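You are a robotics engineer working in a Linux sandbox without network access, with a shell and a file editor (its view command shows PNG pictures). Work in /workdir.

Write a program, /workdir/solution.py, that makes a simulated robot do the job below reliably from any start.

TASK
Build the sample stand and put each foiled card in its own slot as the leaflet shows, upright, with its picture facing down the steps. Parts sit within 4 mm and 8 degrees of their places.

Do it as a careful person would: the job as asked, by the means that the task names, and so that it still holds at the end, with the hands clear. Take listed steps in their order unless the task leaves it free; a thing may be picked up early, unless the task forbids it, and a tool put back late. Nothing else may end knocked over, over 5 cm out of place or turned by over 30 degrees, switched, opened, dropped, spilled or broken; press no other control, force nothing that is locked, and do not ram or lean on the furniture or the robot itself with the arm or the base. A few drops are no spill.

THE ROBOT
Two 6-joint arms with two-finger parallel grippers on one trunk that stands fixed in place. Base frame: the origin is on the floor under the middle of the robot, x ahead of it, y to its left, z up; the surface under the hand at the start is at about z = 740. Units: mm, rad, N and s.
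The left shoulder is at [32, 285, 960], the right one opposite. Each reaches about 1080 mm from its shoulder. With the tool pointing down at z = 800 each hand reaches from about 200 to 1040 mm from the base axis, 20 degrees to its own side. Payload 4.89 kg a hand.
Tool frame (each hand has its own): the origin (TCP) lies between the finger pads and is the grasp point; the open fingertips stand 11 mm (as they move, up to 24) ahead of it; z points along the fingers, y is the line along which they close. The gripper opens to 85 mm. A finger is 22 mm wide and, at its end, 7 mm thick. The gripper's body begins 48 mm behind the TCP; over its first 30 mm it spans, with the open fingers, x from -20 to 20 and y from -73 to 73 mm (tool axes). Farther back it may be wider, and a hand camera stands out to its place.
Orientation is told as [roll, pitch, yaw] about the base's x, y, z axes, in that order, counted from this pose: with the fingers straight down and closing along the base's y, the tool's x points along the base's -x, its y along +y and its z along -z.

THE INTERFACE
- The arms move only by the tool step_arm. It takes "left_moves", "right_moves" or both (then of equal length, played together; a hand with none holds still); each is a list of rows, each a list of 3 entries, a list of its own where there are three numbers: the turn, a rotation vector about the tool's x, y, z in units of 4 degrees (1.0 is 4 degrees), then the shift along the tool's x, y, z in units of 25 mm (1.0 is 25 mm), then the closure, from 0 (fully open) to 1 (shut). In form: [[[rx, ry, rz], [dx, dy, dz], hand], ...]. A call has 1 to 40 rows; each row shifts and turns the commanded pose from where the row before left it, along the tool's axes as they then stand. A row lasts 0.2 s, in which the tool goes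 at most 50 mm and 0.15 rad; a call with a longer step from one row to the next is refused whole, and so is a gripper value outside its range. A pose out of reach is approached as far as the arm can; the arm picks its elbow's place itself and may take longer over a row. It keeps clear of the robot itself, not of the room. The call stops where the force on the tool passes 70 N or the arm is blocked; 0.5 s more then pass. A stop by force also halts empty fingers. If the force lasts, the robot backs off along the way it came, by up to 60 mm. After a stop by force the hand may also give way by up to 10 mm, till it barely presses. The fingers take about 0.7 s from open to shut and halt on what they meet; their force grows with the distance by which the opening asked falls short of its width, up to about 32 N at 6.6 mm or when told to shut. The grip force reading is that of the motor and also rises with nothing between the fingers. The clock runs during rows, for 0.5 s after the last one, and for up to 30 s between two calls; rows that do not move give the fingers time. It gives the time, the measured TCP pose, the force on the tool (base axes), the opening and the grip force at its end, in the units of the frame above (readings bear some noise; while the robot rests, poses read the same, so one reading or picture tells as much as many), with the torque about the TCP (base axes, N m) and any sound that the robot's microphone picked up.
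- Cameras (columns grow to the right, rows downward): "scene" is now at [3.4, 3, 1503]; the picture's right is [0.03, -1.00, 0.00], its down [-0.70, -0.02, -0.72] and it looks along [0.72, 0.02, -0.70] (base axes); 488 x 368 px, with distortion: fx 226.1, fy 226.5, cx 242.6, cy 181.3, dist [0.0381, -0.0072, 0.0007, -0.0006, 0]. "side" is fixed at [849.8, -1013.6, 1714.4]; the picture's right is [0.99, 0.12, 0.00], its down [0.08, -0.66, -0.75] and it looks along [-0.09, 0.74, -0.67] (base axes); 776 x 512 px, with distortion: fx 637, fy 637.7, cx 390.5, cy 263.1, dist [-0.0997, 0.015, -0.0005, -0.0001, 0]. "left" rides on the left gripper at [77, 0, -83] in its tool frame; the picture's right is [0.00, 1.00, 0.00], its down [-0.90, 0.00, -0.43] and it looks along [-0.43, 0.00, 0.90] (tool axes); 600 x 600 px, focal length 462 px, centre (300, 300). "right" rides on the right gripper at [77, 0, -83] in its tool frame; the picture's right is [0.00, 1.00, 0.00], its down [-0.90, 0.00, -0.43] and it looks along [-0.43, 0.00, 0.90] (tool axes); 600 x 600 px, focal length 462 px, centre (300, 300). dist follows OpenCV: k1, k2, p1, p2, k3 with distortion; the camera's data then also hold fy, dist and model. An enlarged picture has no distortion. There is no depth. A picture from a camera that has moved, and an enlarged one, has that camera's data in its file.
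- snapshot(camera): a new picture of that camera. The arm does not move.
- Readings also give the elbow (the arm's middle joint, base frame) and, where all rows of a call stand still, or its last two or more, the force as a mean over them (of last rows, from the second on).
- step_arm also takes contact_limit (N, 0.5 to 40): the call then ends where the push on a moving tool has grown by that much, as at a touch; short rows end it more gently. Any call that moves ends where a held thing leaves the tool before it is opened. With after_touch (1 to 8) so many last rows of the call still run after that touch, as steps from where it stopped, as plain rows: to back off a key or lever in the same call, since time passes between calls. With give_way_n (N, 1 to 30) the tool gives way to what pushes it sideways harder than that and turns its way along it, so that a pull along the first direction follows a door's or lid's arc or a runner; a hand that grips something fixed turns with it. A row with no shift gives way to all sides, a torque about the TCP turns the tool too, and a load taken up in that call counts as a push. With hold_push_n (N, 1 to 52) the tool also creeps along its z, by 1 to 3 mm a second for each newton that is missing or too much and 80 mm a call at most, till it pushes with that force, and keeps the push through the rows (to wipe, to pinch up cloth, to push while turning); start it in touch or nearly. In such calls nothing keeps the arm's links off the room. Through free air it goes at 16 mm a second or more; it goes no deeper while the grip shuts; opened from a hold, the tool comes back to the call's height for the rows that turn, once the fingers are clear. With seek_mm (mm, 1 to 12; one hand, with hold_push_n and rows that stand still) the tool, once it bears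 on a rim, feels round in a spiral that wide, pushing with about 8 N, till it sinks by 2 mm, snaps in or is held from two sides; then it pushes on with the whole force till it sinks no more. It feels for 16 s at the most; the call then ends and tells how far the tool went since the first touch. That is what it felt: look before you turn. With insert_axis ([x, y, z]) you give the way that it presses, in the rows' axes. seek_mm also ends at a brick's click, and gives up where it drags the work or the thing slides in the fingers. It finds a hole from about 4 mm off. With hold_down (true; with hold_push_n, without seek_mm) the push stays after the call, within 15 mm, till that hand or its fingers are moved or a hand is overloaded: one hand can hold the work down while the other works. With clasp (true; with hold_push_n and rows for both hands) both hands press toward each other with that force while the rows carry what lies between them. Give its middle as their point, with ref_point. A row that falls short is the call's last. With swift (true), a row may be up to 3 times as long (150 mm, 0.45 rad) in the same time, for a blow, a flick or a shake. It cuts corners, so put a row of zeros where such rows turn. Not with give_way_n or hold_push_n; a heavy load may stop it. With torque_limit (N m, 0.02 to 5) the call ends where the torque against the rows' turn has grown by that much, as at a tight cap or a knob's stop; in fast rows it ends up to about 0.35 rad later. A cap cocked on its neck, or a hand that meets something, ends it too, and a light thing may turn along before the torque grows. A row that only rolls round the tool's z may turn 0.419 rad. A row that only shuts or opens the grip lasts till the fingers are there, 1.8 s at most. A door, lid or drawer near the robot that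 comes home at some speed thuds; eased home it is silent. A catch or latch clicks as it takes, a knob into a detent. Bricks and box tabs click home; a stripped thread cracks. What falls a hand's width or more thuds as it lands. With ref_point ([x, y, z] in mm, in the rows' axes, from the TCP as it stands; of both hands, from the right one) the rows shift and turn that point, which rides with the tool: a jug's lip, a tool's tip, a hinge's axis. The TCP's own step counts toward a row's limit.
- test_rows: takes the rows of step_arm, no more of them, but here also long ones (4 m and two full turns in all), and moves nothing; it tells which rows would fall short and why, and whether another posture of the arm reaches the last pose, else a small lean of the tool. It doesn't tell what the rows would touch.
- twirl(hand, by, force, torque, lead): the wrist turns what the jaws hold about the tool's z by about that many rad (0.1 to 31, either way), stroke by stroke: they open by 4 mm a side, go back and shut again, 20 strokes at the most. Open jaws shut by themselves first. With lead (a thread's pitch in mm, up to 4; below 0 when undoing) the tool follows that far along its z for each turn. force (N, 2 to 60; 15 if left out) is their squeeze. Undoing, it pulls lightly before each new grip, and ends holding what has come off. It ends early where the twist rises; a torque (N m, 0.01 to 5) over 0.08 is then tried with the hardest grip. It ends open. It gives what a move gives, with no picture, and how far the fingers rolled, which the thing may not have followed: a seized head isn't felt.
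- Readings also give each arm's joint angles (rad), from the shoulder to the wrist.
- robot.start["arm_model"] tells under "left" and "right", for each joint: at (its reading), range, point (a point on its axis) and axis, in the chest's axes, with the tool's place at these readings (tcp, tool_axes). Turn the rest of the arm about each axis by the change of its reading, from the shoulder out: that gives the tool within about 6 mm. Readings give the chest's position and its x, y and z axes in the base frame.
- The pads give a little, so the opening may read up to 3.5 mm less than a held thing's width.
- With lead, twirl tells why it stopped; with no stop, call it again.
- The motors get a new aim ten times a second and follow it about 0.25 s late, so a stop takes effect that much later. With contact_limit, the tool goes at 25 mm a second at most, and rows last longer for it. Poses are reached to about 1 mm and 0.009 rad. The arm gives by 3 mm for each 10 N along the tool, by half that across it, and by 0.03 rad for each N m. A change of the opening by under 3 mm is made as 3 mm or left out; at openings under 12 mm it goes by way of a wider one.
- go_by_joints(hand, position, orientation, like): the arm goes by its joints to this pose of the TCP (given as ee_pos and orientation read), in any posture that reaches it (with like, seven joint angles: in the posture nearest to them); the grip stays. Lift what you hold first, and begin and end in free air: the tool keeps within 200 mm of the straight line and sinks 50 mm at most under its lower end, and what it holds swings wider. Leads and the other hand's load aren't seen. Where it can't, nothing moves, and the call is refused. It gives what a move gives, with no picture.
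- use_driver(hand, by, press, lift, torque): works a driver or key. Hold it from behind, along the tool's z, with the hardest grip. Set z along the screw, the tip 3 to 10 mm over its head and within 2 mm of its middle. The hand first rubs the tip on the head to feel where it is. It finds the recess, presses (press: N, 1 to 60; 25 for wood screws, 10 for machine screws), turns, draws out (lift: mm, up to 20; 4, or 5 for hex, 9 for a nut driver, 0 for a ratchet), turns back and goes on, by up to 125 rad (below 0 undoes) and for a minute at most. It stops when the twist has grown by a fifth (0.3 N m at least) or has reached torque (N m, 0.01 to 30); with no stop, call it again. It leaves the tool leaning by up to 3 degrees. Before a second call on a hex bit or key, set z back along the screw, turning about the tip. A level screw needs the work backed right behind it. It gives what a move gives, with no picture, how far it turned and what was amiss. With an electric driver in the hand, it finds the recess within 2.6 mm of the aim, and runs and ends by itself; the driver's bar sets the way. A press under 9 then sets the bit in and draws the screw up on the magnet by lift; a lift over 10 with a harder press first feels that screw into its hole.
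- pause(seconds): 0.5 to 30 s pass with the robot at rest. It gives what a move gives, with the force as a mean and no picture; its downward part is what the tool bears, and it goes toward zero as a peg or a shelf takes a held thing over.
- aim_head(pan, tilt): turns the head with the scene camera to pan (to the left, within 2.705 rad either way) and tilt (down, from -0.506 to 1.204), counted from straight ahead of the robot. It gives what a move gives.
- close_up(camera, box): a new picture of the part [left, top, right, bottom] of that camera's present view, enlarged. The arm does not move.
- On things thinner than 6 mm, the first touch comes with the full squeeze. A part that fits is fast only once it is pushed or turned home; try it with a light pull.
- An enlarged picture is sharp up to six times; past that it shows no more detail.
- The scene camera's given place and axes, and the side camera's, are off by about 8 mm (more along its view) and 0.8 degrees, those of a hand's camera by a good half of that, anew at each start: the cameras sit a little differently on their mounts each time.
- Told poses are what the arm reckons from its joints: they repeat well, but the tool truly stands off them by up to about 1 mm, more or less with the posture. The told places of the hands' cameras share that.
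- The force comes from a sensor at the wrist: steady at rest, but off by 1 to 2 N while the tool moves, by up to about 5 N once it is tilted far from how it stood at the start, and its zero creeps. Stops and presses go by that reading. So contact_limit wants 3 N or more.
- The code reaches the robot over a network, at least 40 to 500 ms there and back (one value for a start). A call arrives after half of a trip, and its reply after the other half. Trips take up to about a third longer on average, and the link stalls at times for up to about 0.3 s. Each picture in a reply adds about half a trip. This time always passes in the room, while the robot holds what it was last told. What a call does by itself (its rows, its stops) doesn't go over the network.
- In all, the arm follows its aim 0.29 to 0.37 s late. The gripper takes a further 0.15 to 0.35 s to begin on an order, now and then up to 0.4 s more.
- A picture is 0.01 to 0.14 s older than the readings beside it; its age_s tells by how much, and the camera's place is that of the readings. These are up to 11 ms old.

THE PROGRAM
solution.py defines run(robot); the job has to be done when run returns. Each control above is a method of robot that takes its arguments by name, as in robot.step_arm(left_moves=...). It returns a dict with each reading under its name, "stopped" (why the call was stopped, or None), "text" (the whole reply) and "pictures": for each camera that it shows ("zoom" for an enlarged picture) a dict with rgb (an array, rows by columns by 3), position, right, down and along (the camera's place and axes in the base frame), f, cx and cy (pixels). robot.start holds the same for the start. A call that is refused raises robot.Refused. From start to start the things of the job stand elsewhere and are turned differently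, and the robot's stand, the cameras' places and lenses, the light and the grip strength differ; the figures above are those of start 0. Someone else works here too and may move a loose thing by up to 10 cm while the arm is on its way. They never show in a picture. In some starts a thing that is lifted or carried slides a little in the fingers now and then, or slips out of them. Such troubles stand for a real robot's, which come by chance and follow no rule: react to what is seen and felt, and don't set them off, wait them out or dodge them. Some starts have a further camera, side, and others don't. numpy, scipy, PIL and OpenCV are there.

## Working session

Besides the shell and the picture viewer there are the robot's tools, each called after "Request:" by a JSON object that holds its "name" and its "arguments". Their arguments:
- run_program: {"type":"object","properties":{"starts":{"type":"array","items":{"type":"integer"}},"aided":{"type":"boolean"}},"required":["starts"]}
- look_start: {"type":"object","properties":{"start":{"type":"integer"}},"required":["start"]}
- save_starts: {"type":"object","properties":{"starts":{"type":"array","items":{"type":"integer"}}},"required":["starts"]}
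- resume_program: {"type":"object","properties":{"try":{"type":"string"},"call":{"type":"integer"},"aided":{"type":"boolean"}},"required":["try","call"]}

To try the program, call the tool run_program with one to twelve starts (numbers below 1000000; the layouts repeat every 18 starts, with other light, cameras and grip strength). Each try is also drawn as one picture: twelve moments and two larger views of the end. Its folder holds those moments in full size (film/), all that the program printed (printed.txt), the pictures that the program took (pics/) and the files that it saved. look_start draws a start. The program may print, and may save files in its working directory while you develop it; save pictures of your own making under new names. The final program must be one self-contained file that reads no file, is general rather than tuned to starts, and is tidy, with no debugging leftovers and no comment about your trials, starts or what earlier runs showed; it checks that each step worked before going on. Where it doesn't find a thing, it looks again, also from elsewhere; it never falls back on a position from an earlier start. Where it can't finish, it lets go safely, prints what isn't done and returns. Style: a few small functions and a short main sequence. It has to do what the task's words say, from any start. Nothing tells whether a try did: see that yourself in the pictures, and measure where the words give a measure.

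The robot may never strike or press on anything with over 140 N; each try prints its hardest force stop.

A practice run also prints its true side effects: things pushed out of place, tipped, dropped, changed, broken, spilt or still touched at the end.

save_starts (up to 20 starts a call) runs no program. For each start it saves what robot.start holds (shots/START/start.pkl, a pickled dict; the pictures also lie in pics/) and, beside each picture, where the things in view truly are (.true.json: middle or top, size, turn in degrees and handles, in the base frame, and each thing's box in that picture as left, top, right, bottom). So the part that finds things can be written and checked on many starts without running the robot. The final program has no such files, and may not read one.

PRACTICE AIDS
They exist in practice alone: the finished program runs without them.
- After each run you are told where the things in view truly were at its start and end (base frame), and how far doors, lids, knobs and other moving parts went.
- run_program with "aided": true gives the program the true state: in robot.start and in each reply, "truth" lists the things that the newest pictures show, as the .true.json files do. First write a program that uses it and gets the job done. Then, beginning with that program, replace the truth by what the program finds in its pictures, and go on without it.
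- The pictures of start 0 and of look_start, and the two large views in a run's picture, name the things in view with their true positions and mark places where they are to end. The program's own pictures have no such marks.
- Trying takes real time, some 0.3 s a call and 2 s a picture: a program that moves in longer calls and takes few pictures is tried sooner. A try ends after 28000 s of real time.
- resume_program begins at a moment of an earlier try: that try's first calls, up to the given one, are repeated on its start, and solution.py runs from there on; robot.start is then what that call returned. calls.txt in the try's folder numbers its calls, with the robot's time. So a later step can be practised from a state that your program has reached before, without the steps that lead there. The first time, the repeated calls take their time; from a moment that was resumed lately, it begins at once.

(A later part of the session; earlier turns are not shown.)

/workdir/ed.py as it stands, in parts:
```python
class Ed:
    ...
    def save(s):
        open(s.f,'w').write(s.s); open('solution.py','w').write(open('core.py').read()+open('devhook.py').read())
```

View /workdir/pics/m.png

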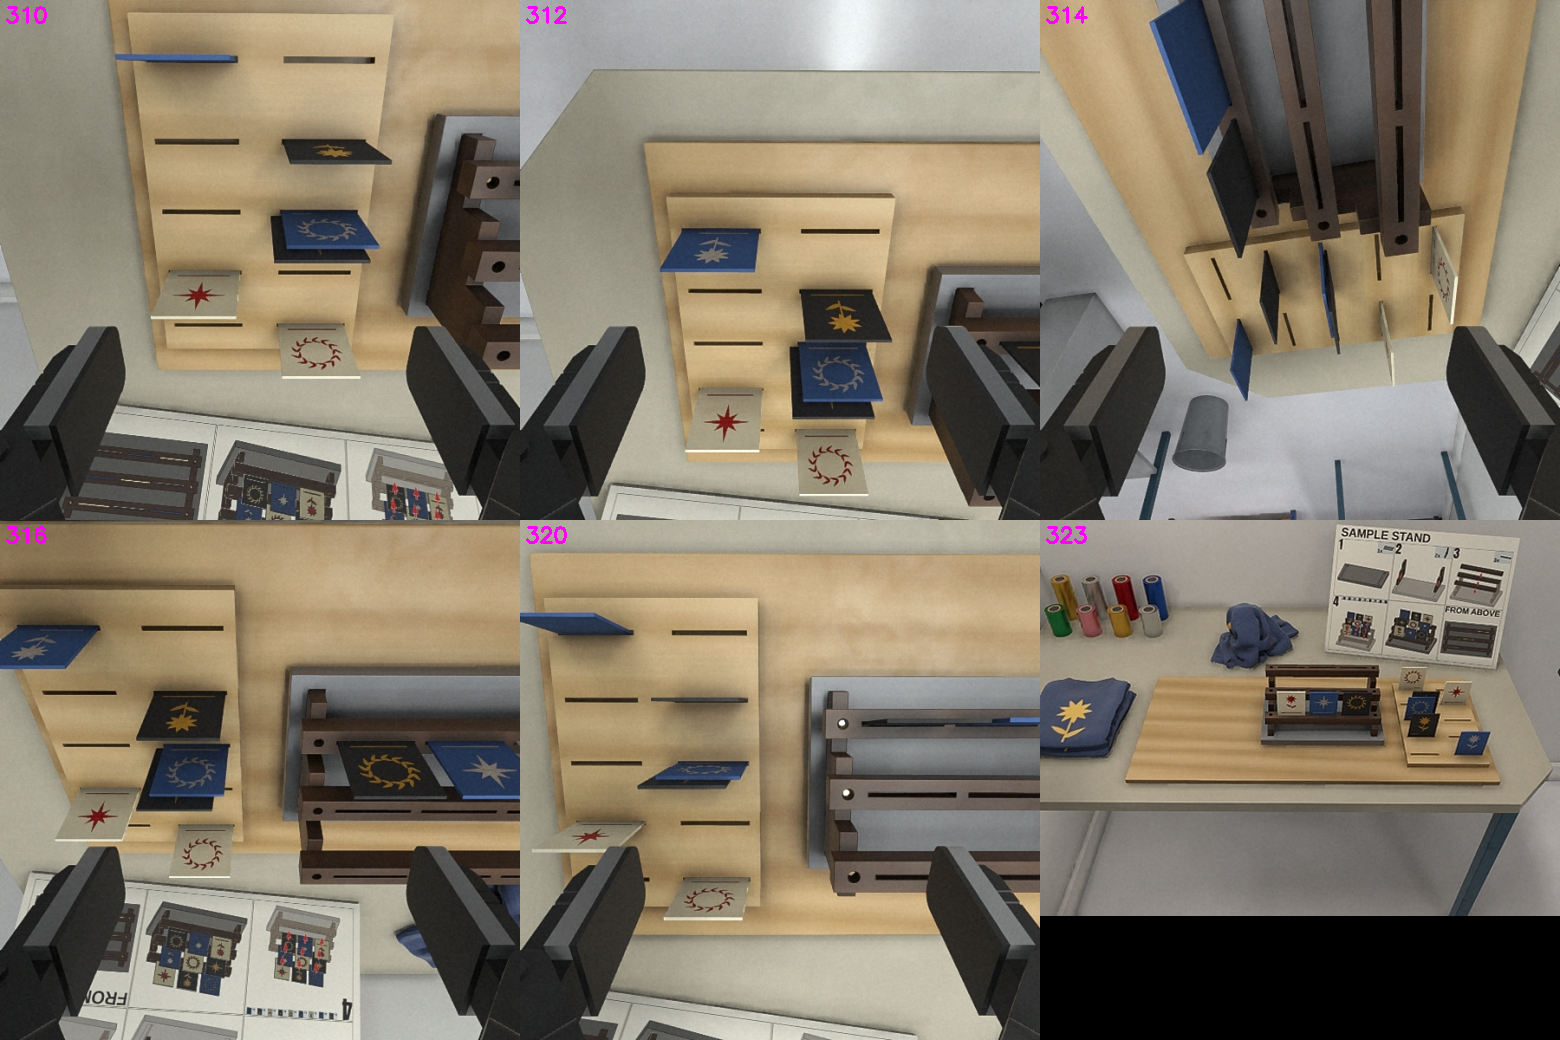

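```bash
cd /workdir && cp core.py core_v10.py && python3 -c "from ed import Ed; Ed().save()" && wc -l core.py devhook.py && sed -n 1,420p core.py
```

```text
 1466 core.py
  117 devhook.py
 1583 total
"""Builds the stepped sample stand and fills it with the nine foiled cards.

Lengths are in mm, angles in degrees, poses are 4 x 4 matrices. A part's own frame has its origin in
the middle of its underside, x along its length, y across it (the way the fingers close) and z up.
"""
import functools
import itertools
from collections import Counter

import cv2
import numpy as np
from numpy.linalg import inv, norm
from scipy.ndimage import gaussian_filter, gaussian_filter1d, maximum_filter1d, median_filter
from scipy.optimize import linear_sum_assignment
from scipy.spatial import cKDTree
from scipy.spatial.transform import Rotation

# The leaflet's arrangement: rows from the lowest step up, each from left to right as seen from the front.
LEAFLET = ((("cream", "flower"), ("blue", "star"), ("black", "wreath")),
           (("black", "star"), ("cream", "wreath"), ("blue", "flower")),
           (("blue", "wreath"), ("black", "flower"), ("cream", "star")))
TABLE_Z = 740.0
GROOVE, PEG, SLOT = 10.0, 11.0, 12.0     # how deep a cheek, a rail and a card go in
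TOUCH = 3.5                              # the force (N) that counts as a touch
LIFT = 35.0                              # takes a part clear of its socket
STEPS = ((-44, 30), (0, 56), (44, 82))   # a cheek's pegs: place along it, height of the tread
PEG_SPAN, SLOT_PITCH = 105.0, 64.0
RACK = (0, -265)                         # the middle of the card rack on the board
RACK_SLOTS = [(x, y) for y in (-222, -308) for x in (-100, -50, 0, 50, 100)]


class Trouble(Exception):
    """A step did not work out."""


# ---------------------------------------------------------------- geometry

def shift(x=0.0, y=0.0, z=0.0):
    pose = np.eye(4)
    pose[:3, 3] = x, y, z
    return pose


def turn(x=0.0, y=0.0, z=0.0):
    pose = np.eye(4)
    pose[:3, :3] = Rotation.from_rotvec([x, y, z], degrees=True).as_matrix()
    return pose


def apply(pose, points):
    return np.asarray(points, float) @ pose[:3, :3].T + pose[:3, 3]


def spin_of(pose):
    return Rotation.from_matrix(pose[:3, :3]).as_rotvec(degrees=True)


def heading(direction):
    return np.degrees(np.arctan2(direction[1], direction[0]))


def frame(origin, y, z):
    """A pose from its origin, the direction of its y axis and roughly that of its z axis."""
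    axes = np.array([np.cross(y, z), y, np.cross(np.cross(y, z), y)])
    pose = shift(*origin)
    pose[:3, :3] = axes.T / norm(axes, axis=1)
    return pose


def apart(a, b):
    """Distance and angle between two poses."""
    return norm(a[:3, 3] - b[:3, 3]), norm(spin_of(inv(a) @ b))


def solids(placed):
    """Centres, axes and half sizes of the boxes in a list of (pose, boxes)."""
    return (np.vstack([apply(pose, boxes.mean(1)) for pose, boxes in placed]),
            np.vstack([np.tile(pose[:3, :3].T, (len(boxes), 1, 1)) for pose, boxes in placed]),
            np.vstack([(boxes[:, 1] - boxes[:, 0]) / 2 for _, boxes in placed]))


def gap(first, second):
    """A lower bound of the distance between two sets of solids, by separating axes."""
    (centre_a, axes_a, half_a), (centre_b, axes_b, half_b) = first, second
    a, b = np.broadcast_arrays(axes_a[:, None], axes_b[None])
    axes = np.concatenate([a, b, np.cross(a[:, :, :, None], b[:, :, None]).reshape(*a.shape[:2], 9, 3) + 1e-9], 2)
    axes /= norm(axes, axis=3, keepdims=True)
    spans = (abs(axes @ a.swapaxes(2, 3)) @ half_a[:, None, :, None]
             + abs(axes @ b.swapaxes(2, 3)) @ half_b[None, :, :, None])
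    return (abs(axes @ (centre_b[None] - centre_a[:, None])[..., None]) - spans).max(2).min()


def entries(eye, rays, blockers):
    """For each solid and each ray from the eye, after how many of its lengths the ray enters; infinite if never."""
    result = []
    for centre, axes, half in zip(*blockers):
        origin, ray = axes @ (eye - centre), axes @ rays.T + 1e-9
        near, far = (0.05 - half - origin)[:, None] / ray, (half - 0.05 - origin)[:, None] / ray
        enter, leave = np.minimum(near, far).max(0), np.maximum(near, far).min(0)
        result.append(np.where((enter < leave) & (leave > 0), enter, np.inf))
    return np.array(result)


def hidden(points, eye, blockers):
    """Which of the points lie behind one of the solids, seen from the eye."""
    return entries(eye, points - eye, blockers).min(0) < 1


# ---------------------------------------------------------------- models of the parts and the gripper

def box(x, y, length, width, bottom, top):
    return (x - length / 2, y - width / 2, bottom), (x + length / 2, y + width / 2, top)


def loop(corners):
    return list(zip(corners, corners[1:] + corners[:1]))


def rectangle(x, y, length, width, z):
    return loop([(x + i * length / 2, y + j * width / 2, z) for i, j in ((-1, -1), (1, -1), (1, 1), (-1, 1))])


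def circle(x, radius, z):
    return loop([(x + radius * np.cos(a), radius * np.sin(a), z) for a in np.arange(10) * np.pi / 5])


def prism(profile, width):
    near, far = ([(x, y, z) for x, z in profile] for y in (-width / 2, width / 2))
    return loop(near) + loop(far) + list(zip(near, far))


def block(length, width, height):
    return prism([(-length / 2, 0), (length / 2, 0), (length / 2, height), (-length / 2, height)], width)


class Shape:
    """Boxes that fill a thing, and points along its edges with the edges' directions."""

    def __init__(self, name, boxes, edges, spacing=2.5):
        self.name, self.boxes = name, np.array(boxes, float)
        self.size = np.ptp(self.boxes.reshape(-1, 3), axis=0)
        self.middle = np.array([0, 0, self.size[2] / 2])
        points, tangents = [], []
        for a, b in np.array(edges, float):
            count = max(2, round(norm(b - a) / spacing))
            points += [a + (b - a) * (i + 1) / (count + 1) for i in range(count)]
            tangents += [(b - a) / norm(b - a)] * count
        self.points, self.tangents = np.array(points), np.array(tangents)

    def filling(self, spacing=9):
        """A grid of points inside the shape, counted from its middle."""
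        counts = np.maximum(np.rint(self.size / spacing), 1).astype(int)
        points = ((np.indices(counts).reshape(3, -1).T + 0.5) / counts - 0.5) * self.size
        inside = abs((points + self.middle)[:, None] - self.boxes.mean(1)) < np.ptp(self.boxes, axis=1) / 2
        return points[inside.all(2).any(1)]


BOARD = Shape("board", [box(0, 0, 320, 720, 0, 12), box(*RACK, 250, 160, 12, 24)],
              rectangle(0, 0, 320, 720, 12), 8)
PLINTH = Shape("plinth", [box(0, 0, 156, 250, 0, 18)],
               block(156, 250, 18) + [e for y in (-PEG_SPAN, PEG_SPAN) for e in rectangle(0, y, 133.5, 13.5, 18)], 4)
CHEEK = Shape("cheek", [box(x / 2 + 22, 0, 88 - x, 12, 0, z) for x, z in STEPS]
              + [box(x, 0, 7, 7, z, z + 11) for x, z in STEPS],
              prism([(-66, 0), (66, 0), (66, 82), (22, 82), (22, 56), (-22, 56), (-22, 30), (-66, 30)], 12))
RAIL = Shape("rail", [box(0, 0, 234, 20, 0, 18)],
             block(234, 20, 18) + circle(-PEG_SPAN, 3.85, 18) + circle(PEG_SPAN, 3.85, 18)
             + [e for i in (-1, 0, 1) for e in rectangle(i * SLOT_PITCH, 0, 56.2, 3.3, 18)])
CARD = Shape("card", [box(0, 0, 55, 2, 0, 75)],
             block(55, 2, 75) + [((-20, 1, z), (20, 1, z)) for z in (18.6, 20.8)])   # with the foiled underline
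OPEN_PADS = Shape("pads", [box(0, 0, 1, 1, -70, -69)],
                  [((11.5, s * y, -22), (11.5, s * y, 4)) for s in (-1, 1) for y in (44.15, 49.25)]
                  + [((-5.5, s * 42.6, 9.75), (6.5, s * 42.6, 9.75)) for s in (-1, 1)], 0.6)
TABLE = np.array([box(1000, 0, 1000, 2000, TABLE_Z - 50, TABLE_Z)])
DEPTH = {CHEEK: GROOVE, RAIL: PEG, CARD: SLOT}
SAG = {CHEEK: 12, RAIL: 0, CARD: 30}   # room for a carried part to slide down in the fingers
APPROACH = {CHEEK: 64, RAIL: 24, CARD: 62}   # how far the fingers back off to be clear of a part
SEEN = {CHEEK: 0.5, RAIL: 0.62, CARD: 0.38}   # the least share of its edges by which a part counts as seen
SEEN_HELD = {CHEEK: 0.35, RAIL: 0.6, CARD: 0.45}
FLIPS = {CARD: [turn(), turn(z=180), turn(y=180), turn(x=180)], RAIL: [turn(x=a) for a in (0, 90, 180, 270)]}
PLACES = ([(CHEEK, side) for side in (-1, 1)] + [(RAIL, step) for step in range(3)]
          + [(CARD, step, slot) for step in range(3) for slot in range(3)])
DOWN = turn(y=180)
HAND_CAMERA = shift(77, 0, -83) @ turn(y=-25.5) @ turn(z=90)


def fingertip(opening):
    """How far the fingertips stand ahead of the TCP."""
    return np.sqrt(57.5 ** 2 - (opening / 2 - 5.6) ** 2) - 33.5


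def gripper_boxes(opening):
    """The gripper in its tool frame: exact pads, and the rest with a margin."""
    tip, inner = fingertip(opening), opening / 2
    boxes = [box(0, 0, 84, 84, -260, -72), box(0, 0, 44, 138 + opening / 6, -100, -46),
             box(70, 0, 66, 34, -125, -76), box(-50, 0, 30, 40, -140, -90)]
    for side in (-1, 1):
        boxes += [box(0, side * (inner + 3.5), 22, 7, tip - 36, tip),
                  box(0, side * (inner + 10), 18, 8, tip - 36, tip - 10),
                  box(0, side * (inner + 11), 40, 20, tip - 50, tip - 35),
                  box(0, side * (inner + 21), 44, 36, -50, tip - 45)]
    return np.array(boxes)


def gripper(*openings):
    """The gripper at these openings as a load: a list of (pose in the tool frame, boxes)."""
    return [(np.eye(4), gripper_boxes(opening)) for opening in set(openings)]


class Thing:
    """A part or a camera's mount. While a hand holds it, its pose counts in that hand's tool frame."""

    def __init__(self, shape, pose, holder=None, label=None):
        self.shape, self.pose, self.holder = shape, pose, holder
        self.pivot = np.eye(4)     # the frame in which it is likely to move
        self.label = label         # a card's colour and motif
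        self.origin = pose         # where it was picked up
        self.grasped = None        # how it lay in the fingers then

    def moved(self, pose, change):
        return pose @ self.pivot @ change @ inv(self.pivot)

    def world(self, view=None):
        if self.holder is None:
            return self.pose
        return (view.tools[self.holder] if view else self.holder.pose) @ self.pose


# ---------------------------------------------------------------- pictures

class View:
    """A picture, the camera that took it, and how the hands stood."""

    def __init__(self, picture, base, mount, hands):
        self.rgb = picture["rgb"][..., :3].astype(np.float32)
        self.image = 16 * np.sqrt(self.rgb + 5)
        self.focal, self.centre = picture["f"], np.array([picture["cx"], picture["cy"]]) - 0.5
        self.base, self.mount = base, mount
        self.outdated = None   # a thing that may have shifted since
        self.tools = {hand: hand.pose for hand in hands}
        self.grippers = [(hand.pose, gripper_boxes(hand.opening)) for hand in hands]

    @property
    def camera(self):
        return self.base @ self.mount.pose

    def project(self, points):
        local = apply(inv(self.camera), points)
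        return local[..., :2] / np.maximum(local[..., 2:], 1) * self.focal + self.centre

    def contains(self, pixels, margin=3):
        return ((pixels > margin) & (pixels < np.array(self.rgb.shape[1::-1]) - 1 - margin)).all(-1)

    def rays(self):
        """The lines of sight through every third pixel of every third row, in the base frame."""
        rows, columns = np.mgrid[1:self.rgb.shape[0]:3, 1:self.rgb.shape[1]:3]
        flat = (np.dstack([columns, rows]) - self.centre) / self.focal
        return np.dstack([flat, np.ones(rows.shape)]) @ self.camera[:3, :3].T

    def blockers(self, things):
        """Whatever may hide an edge; the box round the camera itself does not."""
        own = [(pose, boxes[~((abs(apply(inv(pose), self.camera[:3, 3]) - boxes.mean(1))
                               < np.ptp(boxes, axis=1) / 2 + 8).all(1))]) for pose, boxes in self.grippers]
        return solids([(t.world(self), t.shape.boxes) for t in things] + own)


def sample(image, pixels):
    pixels = np.clip(pixels, -9, 9999).astype(np.float32)
    return cv2.remap(image, pixels[..., 0], pixels[..., 1], cv2.INTER_LINEAR)


def edge_lines(view, thing, chosen=slice(None)):
    """Where a thing's edge points should be in a view: in space, in pixels, and the normals there."""
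    pose, shape = thing.world(view), thing.shape
    points = apply(pose, shape.points[chosen])
    pixels = view.project(points)
    along = view.project(points + 0.1 * shape.tangents[chosen] @ pose[:3, :3].T) - pixels
    return points, pixels, along[:, ::-1] * (1, -1) / (norm(along, axis=1, keepdims=True) + 1e-9)


def clear_edges(view, things):
    """For each thing, its edge points that are in sight and not crowded by another edge; of a card, the outline counts."""
    points, pixels, normals = (np.vstack(part) for part in zip(*(edge_lines(view, t) for t in things)))
    owner = np.repeat(np.arange(len(things)), [len(t.shape.points) for t in things])
    pads, card, stale = np.array([(t.shape is OPEN_PADS, t.shape is CARD, t is view.outdated) for t in things])[owner].T
    good = view.contains(pixels) & ~stale
    good[good] = pads[good] | ~hidden(points[good], view.camera[:3, 3], view.blockers(things))
    middles = view.project([apply(t.world(view), t.shape.boxes[0].mean(0)) for t in things])
    outward = abs(((pixels - middles[owner]) * normals).sum(1))
    pairs = np.flatnonzero(good)[cKDTree(pixels[good]).query_pairs(8, output_type="ndarray")]
    i, j = np.vstack([pairs, pairs[:, ::-1]]).T
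    across = abs(((pixels[i] - pixels[j]) * normals[i]).sum(1))
    crowded = (abs((normals[i] * normals[j]).sum(1)) > 0.97) & (across > 0.9) & (across < 2.8)
    good[i[crowded & ~(card[i] & (owner[i] == owner[j]) & (outward[i] > outward[j]))]] = False
    return {thing: np.flatnonzero(good[owner == k]) for k, thing in enumerate(things)}


def rarity(normals):
    """Weights for edge points that give each direction of edge about the same say."""
    return 1 / (15 + (abs(normals @ normals.T) > 0.85).sum(1))


def best_slide(strength, offsets, normals, reach):
    """How far each edge moves under the shift in the picture that lays the most edges on strong ones."""
    answer = maximum_filter1d(strength / (strength + 8), 3 + 2 * int(reach / 8), axis=1)
    steps = np.linspace(-reach, reach, 2 * int(min(reach, 20)) + 3)
    slides = np.array([s for s in itertools.product(steps, steps) if np.hypot(*s) <= reach])
    columns = np.rint((slides @ normals.T - offsets[0]) / (offsets[1] - offsets[0])).astype(int)
    scores = answer[np.arange(len(normals)), columns] @ rarity(normals) * (1 - 0.12 * norm(slides, axis=1) / reach)
    return normals @ slides[scores.argmax()]


def match_edges(view, thing, chosen, reach):
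    """The picture's edges within reach (mm) of the model's: which points have one, where, its normal and strength."""
    points, pixels, normals = edge_lines(view, thing, chosen)
    reach = max(reach * view.focal / np.median(norm(points - view.camera[:3, 3], axis=1)), 1.0)
    offsets = np.arange(-np.ceil(reach) - 5, np.ceil(reach) + 5.1, 0.5)
    across = pixels[:, None] + normals[:, None] * offsets[:, None]
    profile = sum(sample(view.image, across + k * normals[:, None, ::-1] * (1, -1)) for k in (-1, 0, 1)) / 3
    strength = 2 * norm(gaussian_filter1d(profile, 1.3, axis=1, order=1), axis=2) * view.contains(across)
    expected = best_slide(strength, offsets, normals, reach) if reach > 2.5 else np.zeros(len(pixels))
    left, peak, right = strength[:, :-2], strength[:, 1:-1], strength[:, 2:]
    gate = max(1.5, reach / 5)
    worth = peak * np.exp(-0.5 * ((offsets[1:-1] - expected[:, None]) / gate) ** 2)
    worth *= (peak >= left) & (peak > right) & (left * right > 0)
    pick = np.arange(len(pixels)), worth.argmax(1)
    bend = np.minimum(left[pick] - 2 * peak[pick] + right[pick], -1e-6)
    found = offsets[1:-1][pick[1]] + 0.25 * (left[pick] - right[pick]) / bend
    good = worth[pick] > 2.5
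    return chosen[good], (pixels + normals * found[:, None])[good], normals[good], peak[pick][good], gate


def edge_terms(view, thing, match, loose):
    """The misses of matched edges in pixels, and how they change as each of the loose things moves."""
    chosen, found, normals = match[:3]
    to_camera = inv(view.camera) @ thing.world(view)
    local = apply(to_camera, thing.shape.points[chosen])
    flat = local[:, :2] / local[:, 2:]
    misses = ((flat * view.focal + view.centre - found) * normals).sum(1)
    slope = np.c_[normals, -(normals * flat).sum(1)] * view.focal / local[:, 2:]
    changes = np.zeros((len(chosen), len(loose), 6))
    for k, item in enumerate(loose):
        if item is thing:
            own, arms = slope @ (to_camera @ thing.pivot)[:3, :3], apply(inv(thing.pivot), thing.shape.points[chosen])
            changes[:, k] = np.c_[own, np.radians(np.cross(arms, own))]
        elif item is view.mount:
            changes[:, k] = -np.c_[slope, np.radians(np.cross(local, slope))]
    return misses, changes.reshape(len(chosen), 6 * len(loose))


def fit(views, things, loose, anchors=(), reaches=(4, 1.5, 0)):
    """Moves the loose things and mounts until the models' edges lie on those in the views.

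    loose gives each one's doubt along and about its own axes; anchors are matched but stay as they are.
    Returns for each matched thing the share of its visible edges that the views bear out.
    """
    stiffness = np.ravel(list(loose.values())) ** -2.0
    first, state = [item.pose for item in loose], np.zeros(len(stiffness))
    matched = [item for item in (*loose, *anchors) if item.shape]
    for reach in reaches:
        sight = {view: clear_edges(view, things) for view in views}
        matches = [(view, t, match_edges(view, t, sight[view][t], reach))
                   for view in views for t in matched if len(sight[view][t]) > 8]
        for slack in (4, 2, 1, 1, 1):
            normal, pull = np.diag(stiffness), stiffness * state
            for view, thing, match in matches:
                misses, changes = edge_terms(view, thing, match, loose)
                weights = 0.5 / (1 + (misses / (slack * match[4] / 3)) ** 2)
                normal, pull = normal + changes.T * weights @ changes, pull + changes.T @ (weights * misses)
            state = state - np.linalg.solve(normal, pull)
            for item, pose, change in zip(loose, first, state.reshape(-1, 6)):
                item.pose = item.moved(pose, shift(*change[:3]) @ turn(*change[3:]))
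    hits, totals = dict.fromkeys(matched, 0), dict.fromkeys(matched, 0)
    for view, thing, match in matches:
        chosen = sight[view][thing]
        weights = rarity(edge_lines(view, thing, chosen)[2])
        borne_out = (abs(edge_terms(view, thing, match, loose)[0]) < 1) * np.clip(match[3] / 6 - 0.5, 0, 1)
        hits[thing] += weights[np.isin(chosen, match[0])] @ borne_out
        totals[thing] += weights.sum()
    return {t: hits[t] / max(0.8, totals[t]) for t in matched}


def around(step):
    return [shift(x, y) for x in (0, -step, step) for y in (0, -step, step)]


def search(views, things, loose, changes, reaches=(8, 3, 1.5, 0)):
    """Fits once for each change to the first loose thing's starting pose; keeps the best fit and returns its share."""
    thing, first, results = next(iter(loose)), [item.pose for item in loose], []
    for change in changes:
        thing.pose = thing.moved(first[0], change)
        share = fit(views, things, loose, reaches=reaches)[thing]
        results.append((share - 0.03 * bool(results), [item.pose for item in loose]))
        for item, pose in zip(loose, first):
            item.pose = pose
    share, poses = max(results, key=lambda result: result[0])
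    for item, pose in zip(loose, poses):
        item.pose = pose
    return share


# ---------------------------------------------------------------- finding things

CHANCE = np.random.default_rng(0)
CELL = 2.0
GRID = np.stack(np.meshgrid(np.arange(480, 1160, CELL), np.arange(-560, 560, CELL), indexing="ij"), -1)


def warmth(rgb):
    return (rgb[..., 0] - rgb[..., 2]) / (rgb[..., 0] + rgb[..., 2] + 1)


def slab(mask, shape, z):
    """A slab of that shape, laid where the mask best fills its rim and leaves its surroundings free."""
    size, found = mask.shape[::-1], []
    for yaw in np.arange(-45, 45, 1.5):
        warp = cv2.getRotationMatrix2D((size[0] / 2, size[1] / 2), yaw, 1)
        turned = cv2.warpAffine(mask.astype(np.float32), warp, size, flags=cv2.WARP_INVERSE_MAP)
        inner, edge, outer = (cv2.boxFilter(turned, -1, np.rint((shape.size[1::-1] + rim) / CELL).astype(int) | 1,
                                            normalize=False) for rim in (-40, 0, 40))
        _, score, _, at = cv2.minMaxLoc((2 * edge - inner - outer) * CELL ** 2 / (40 * shape.size[:2].sum()))
```

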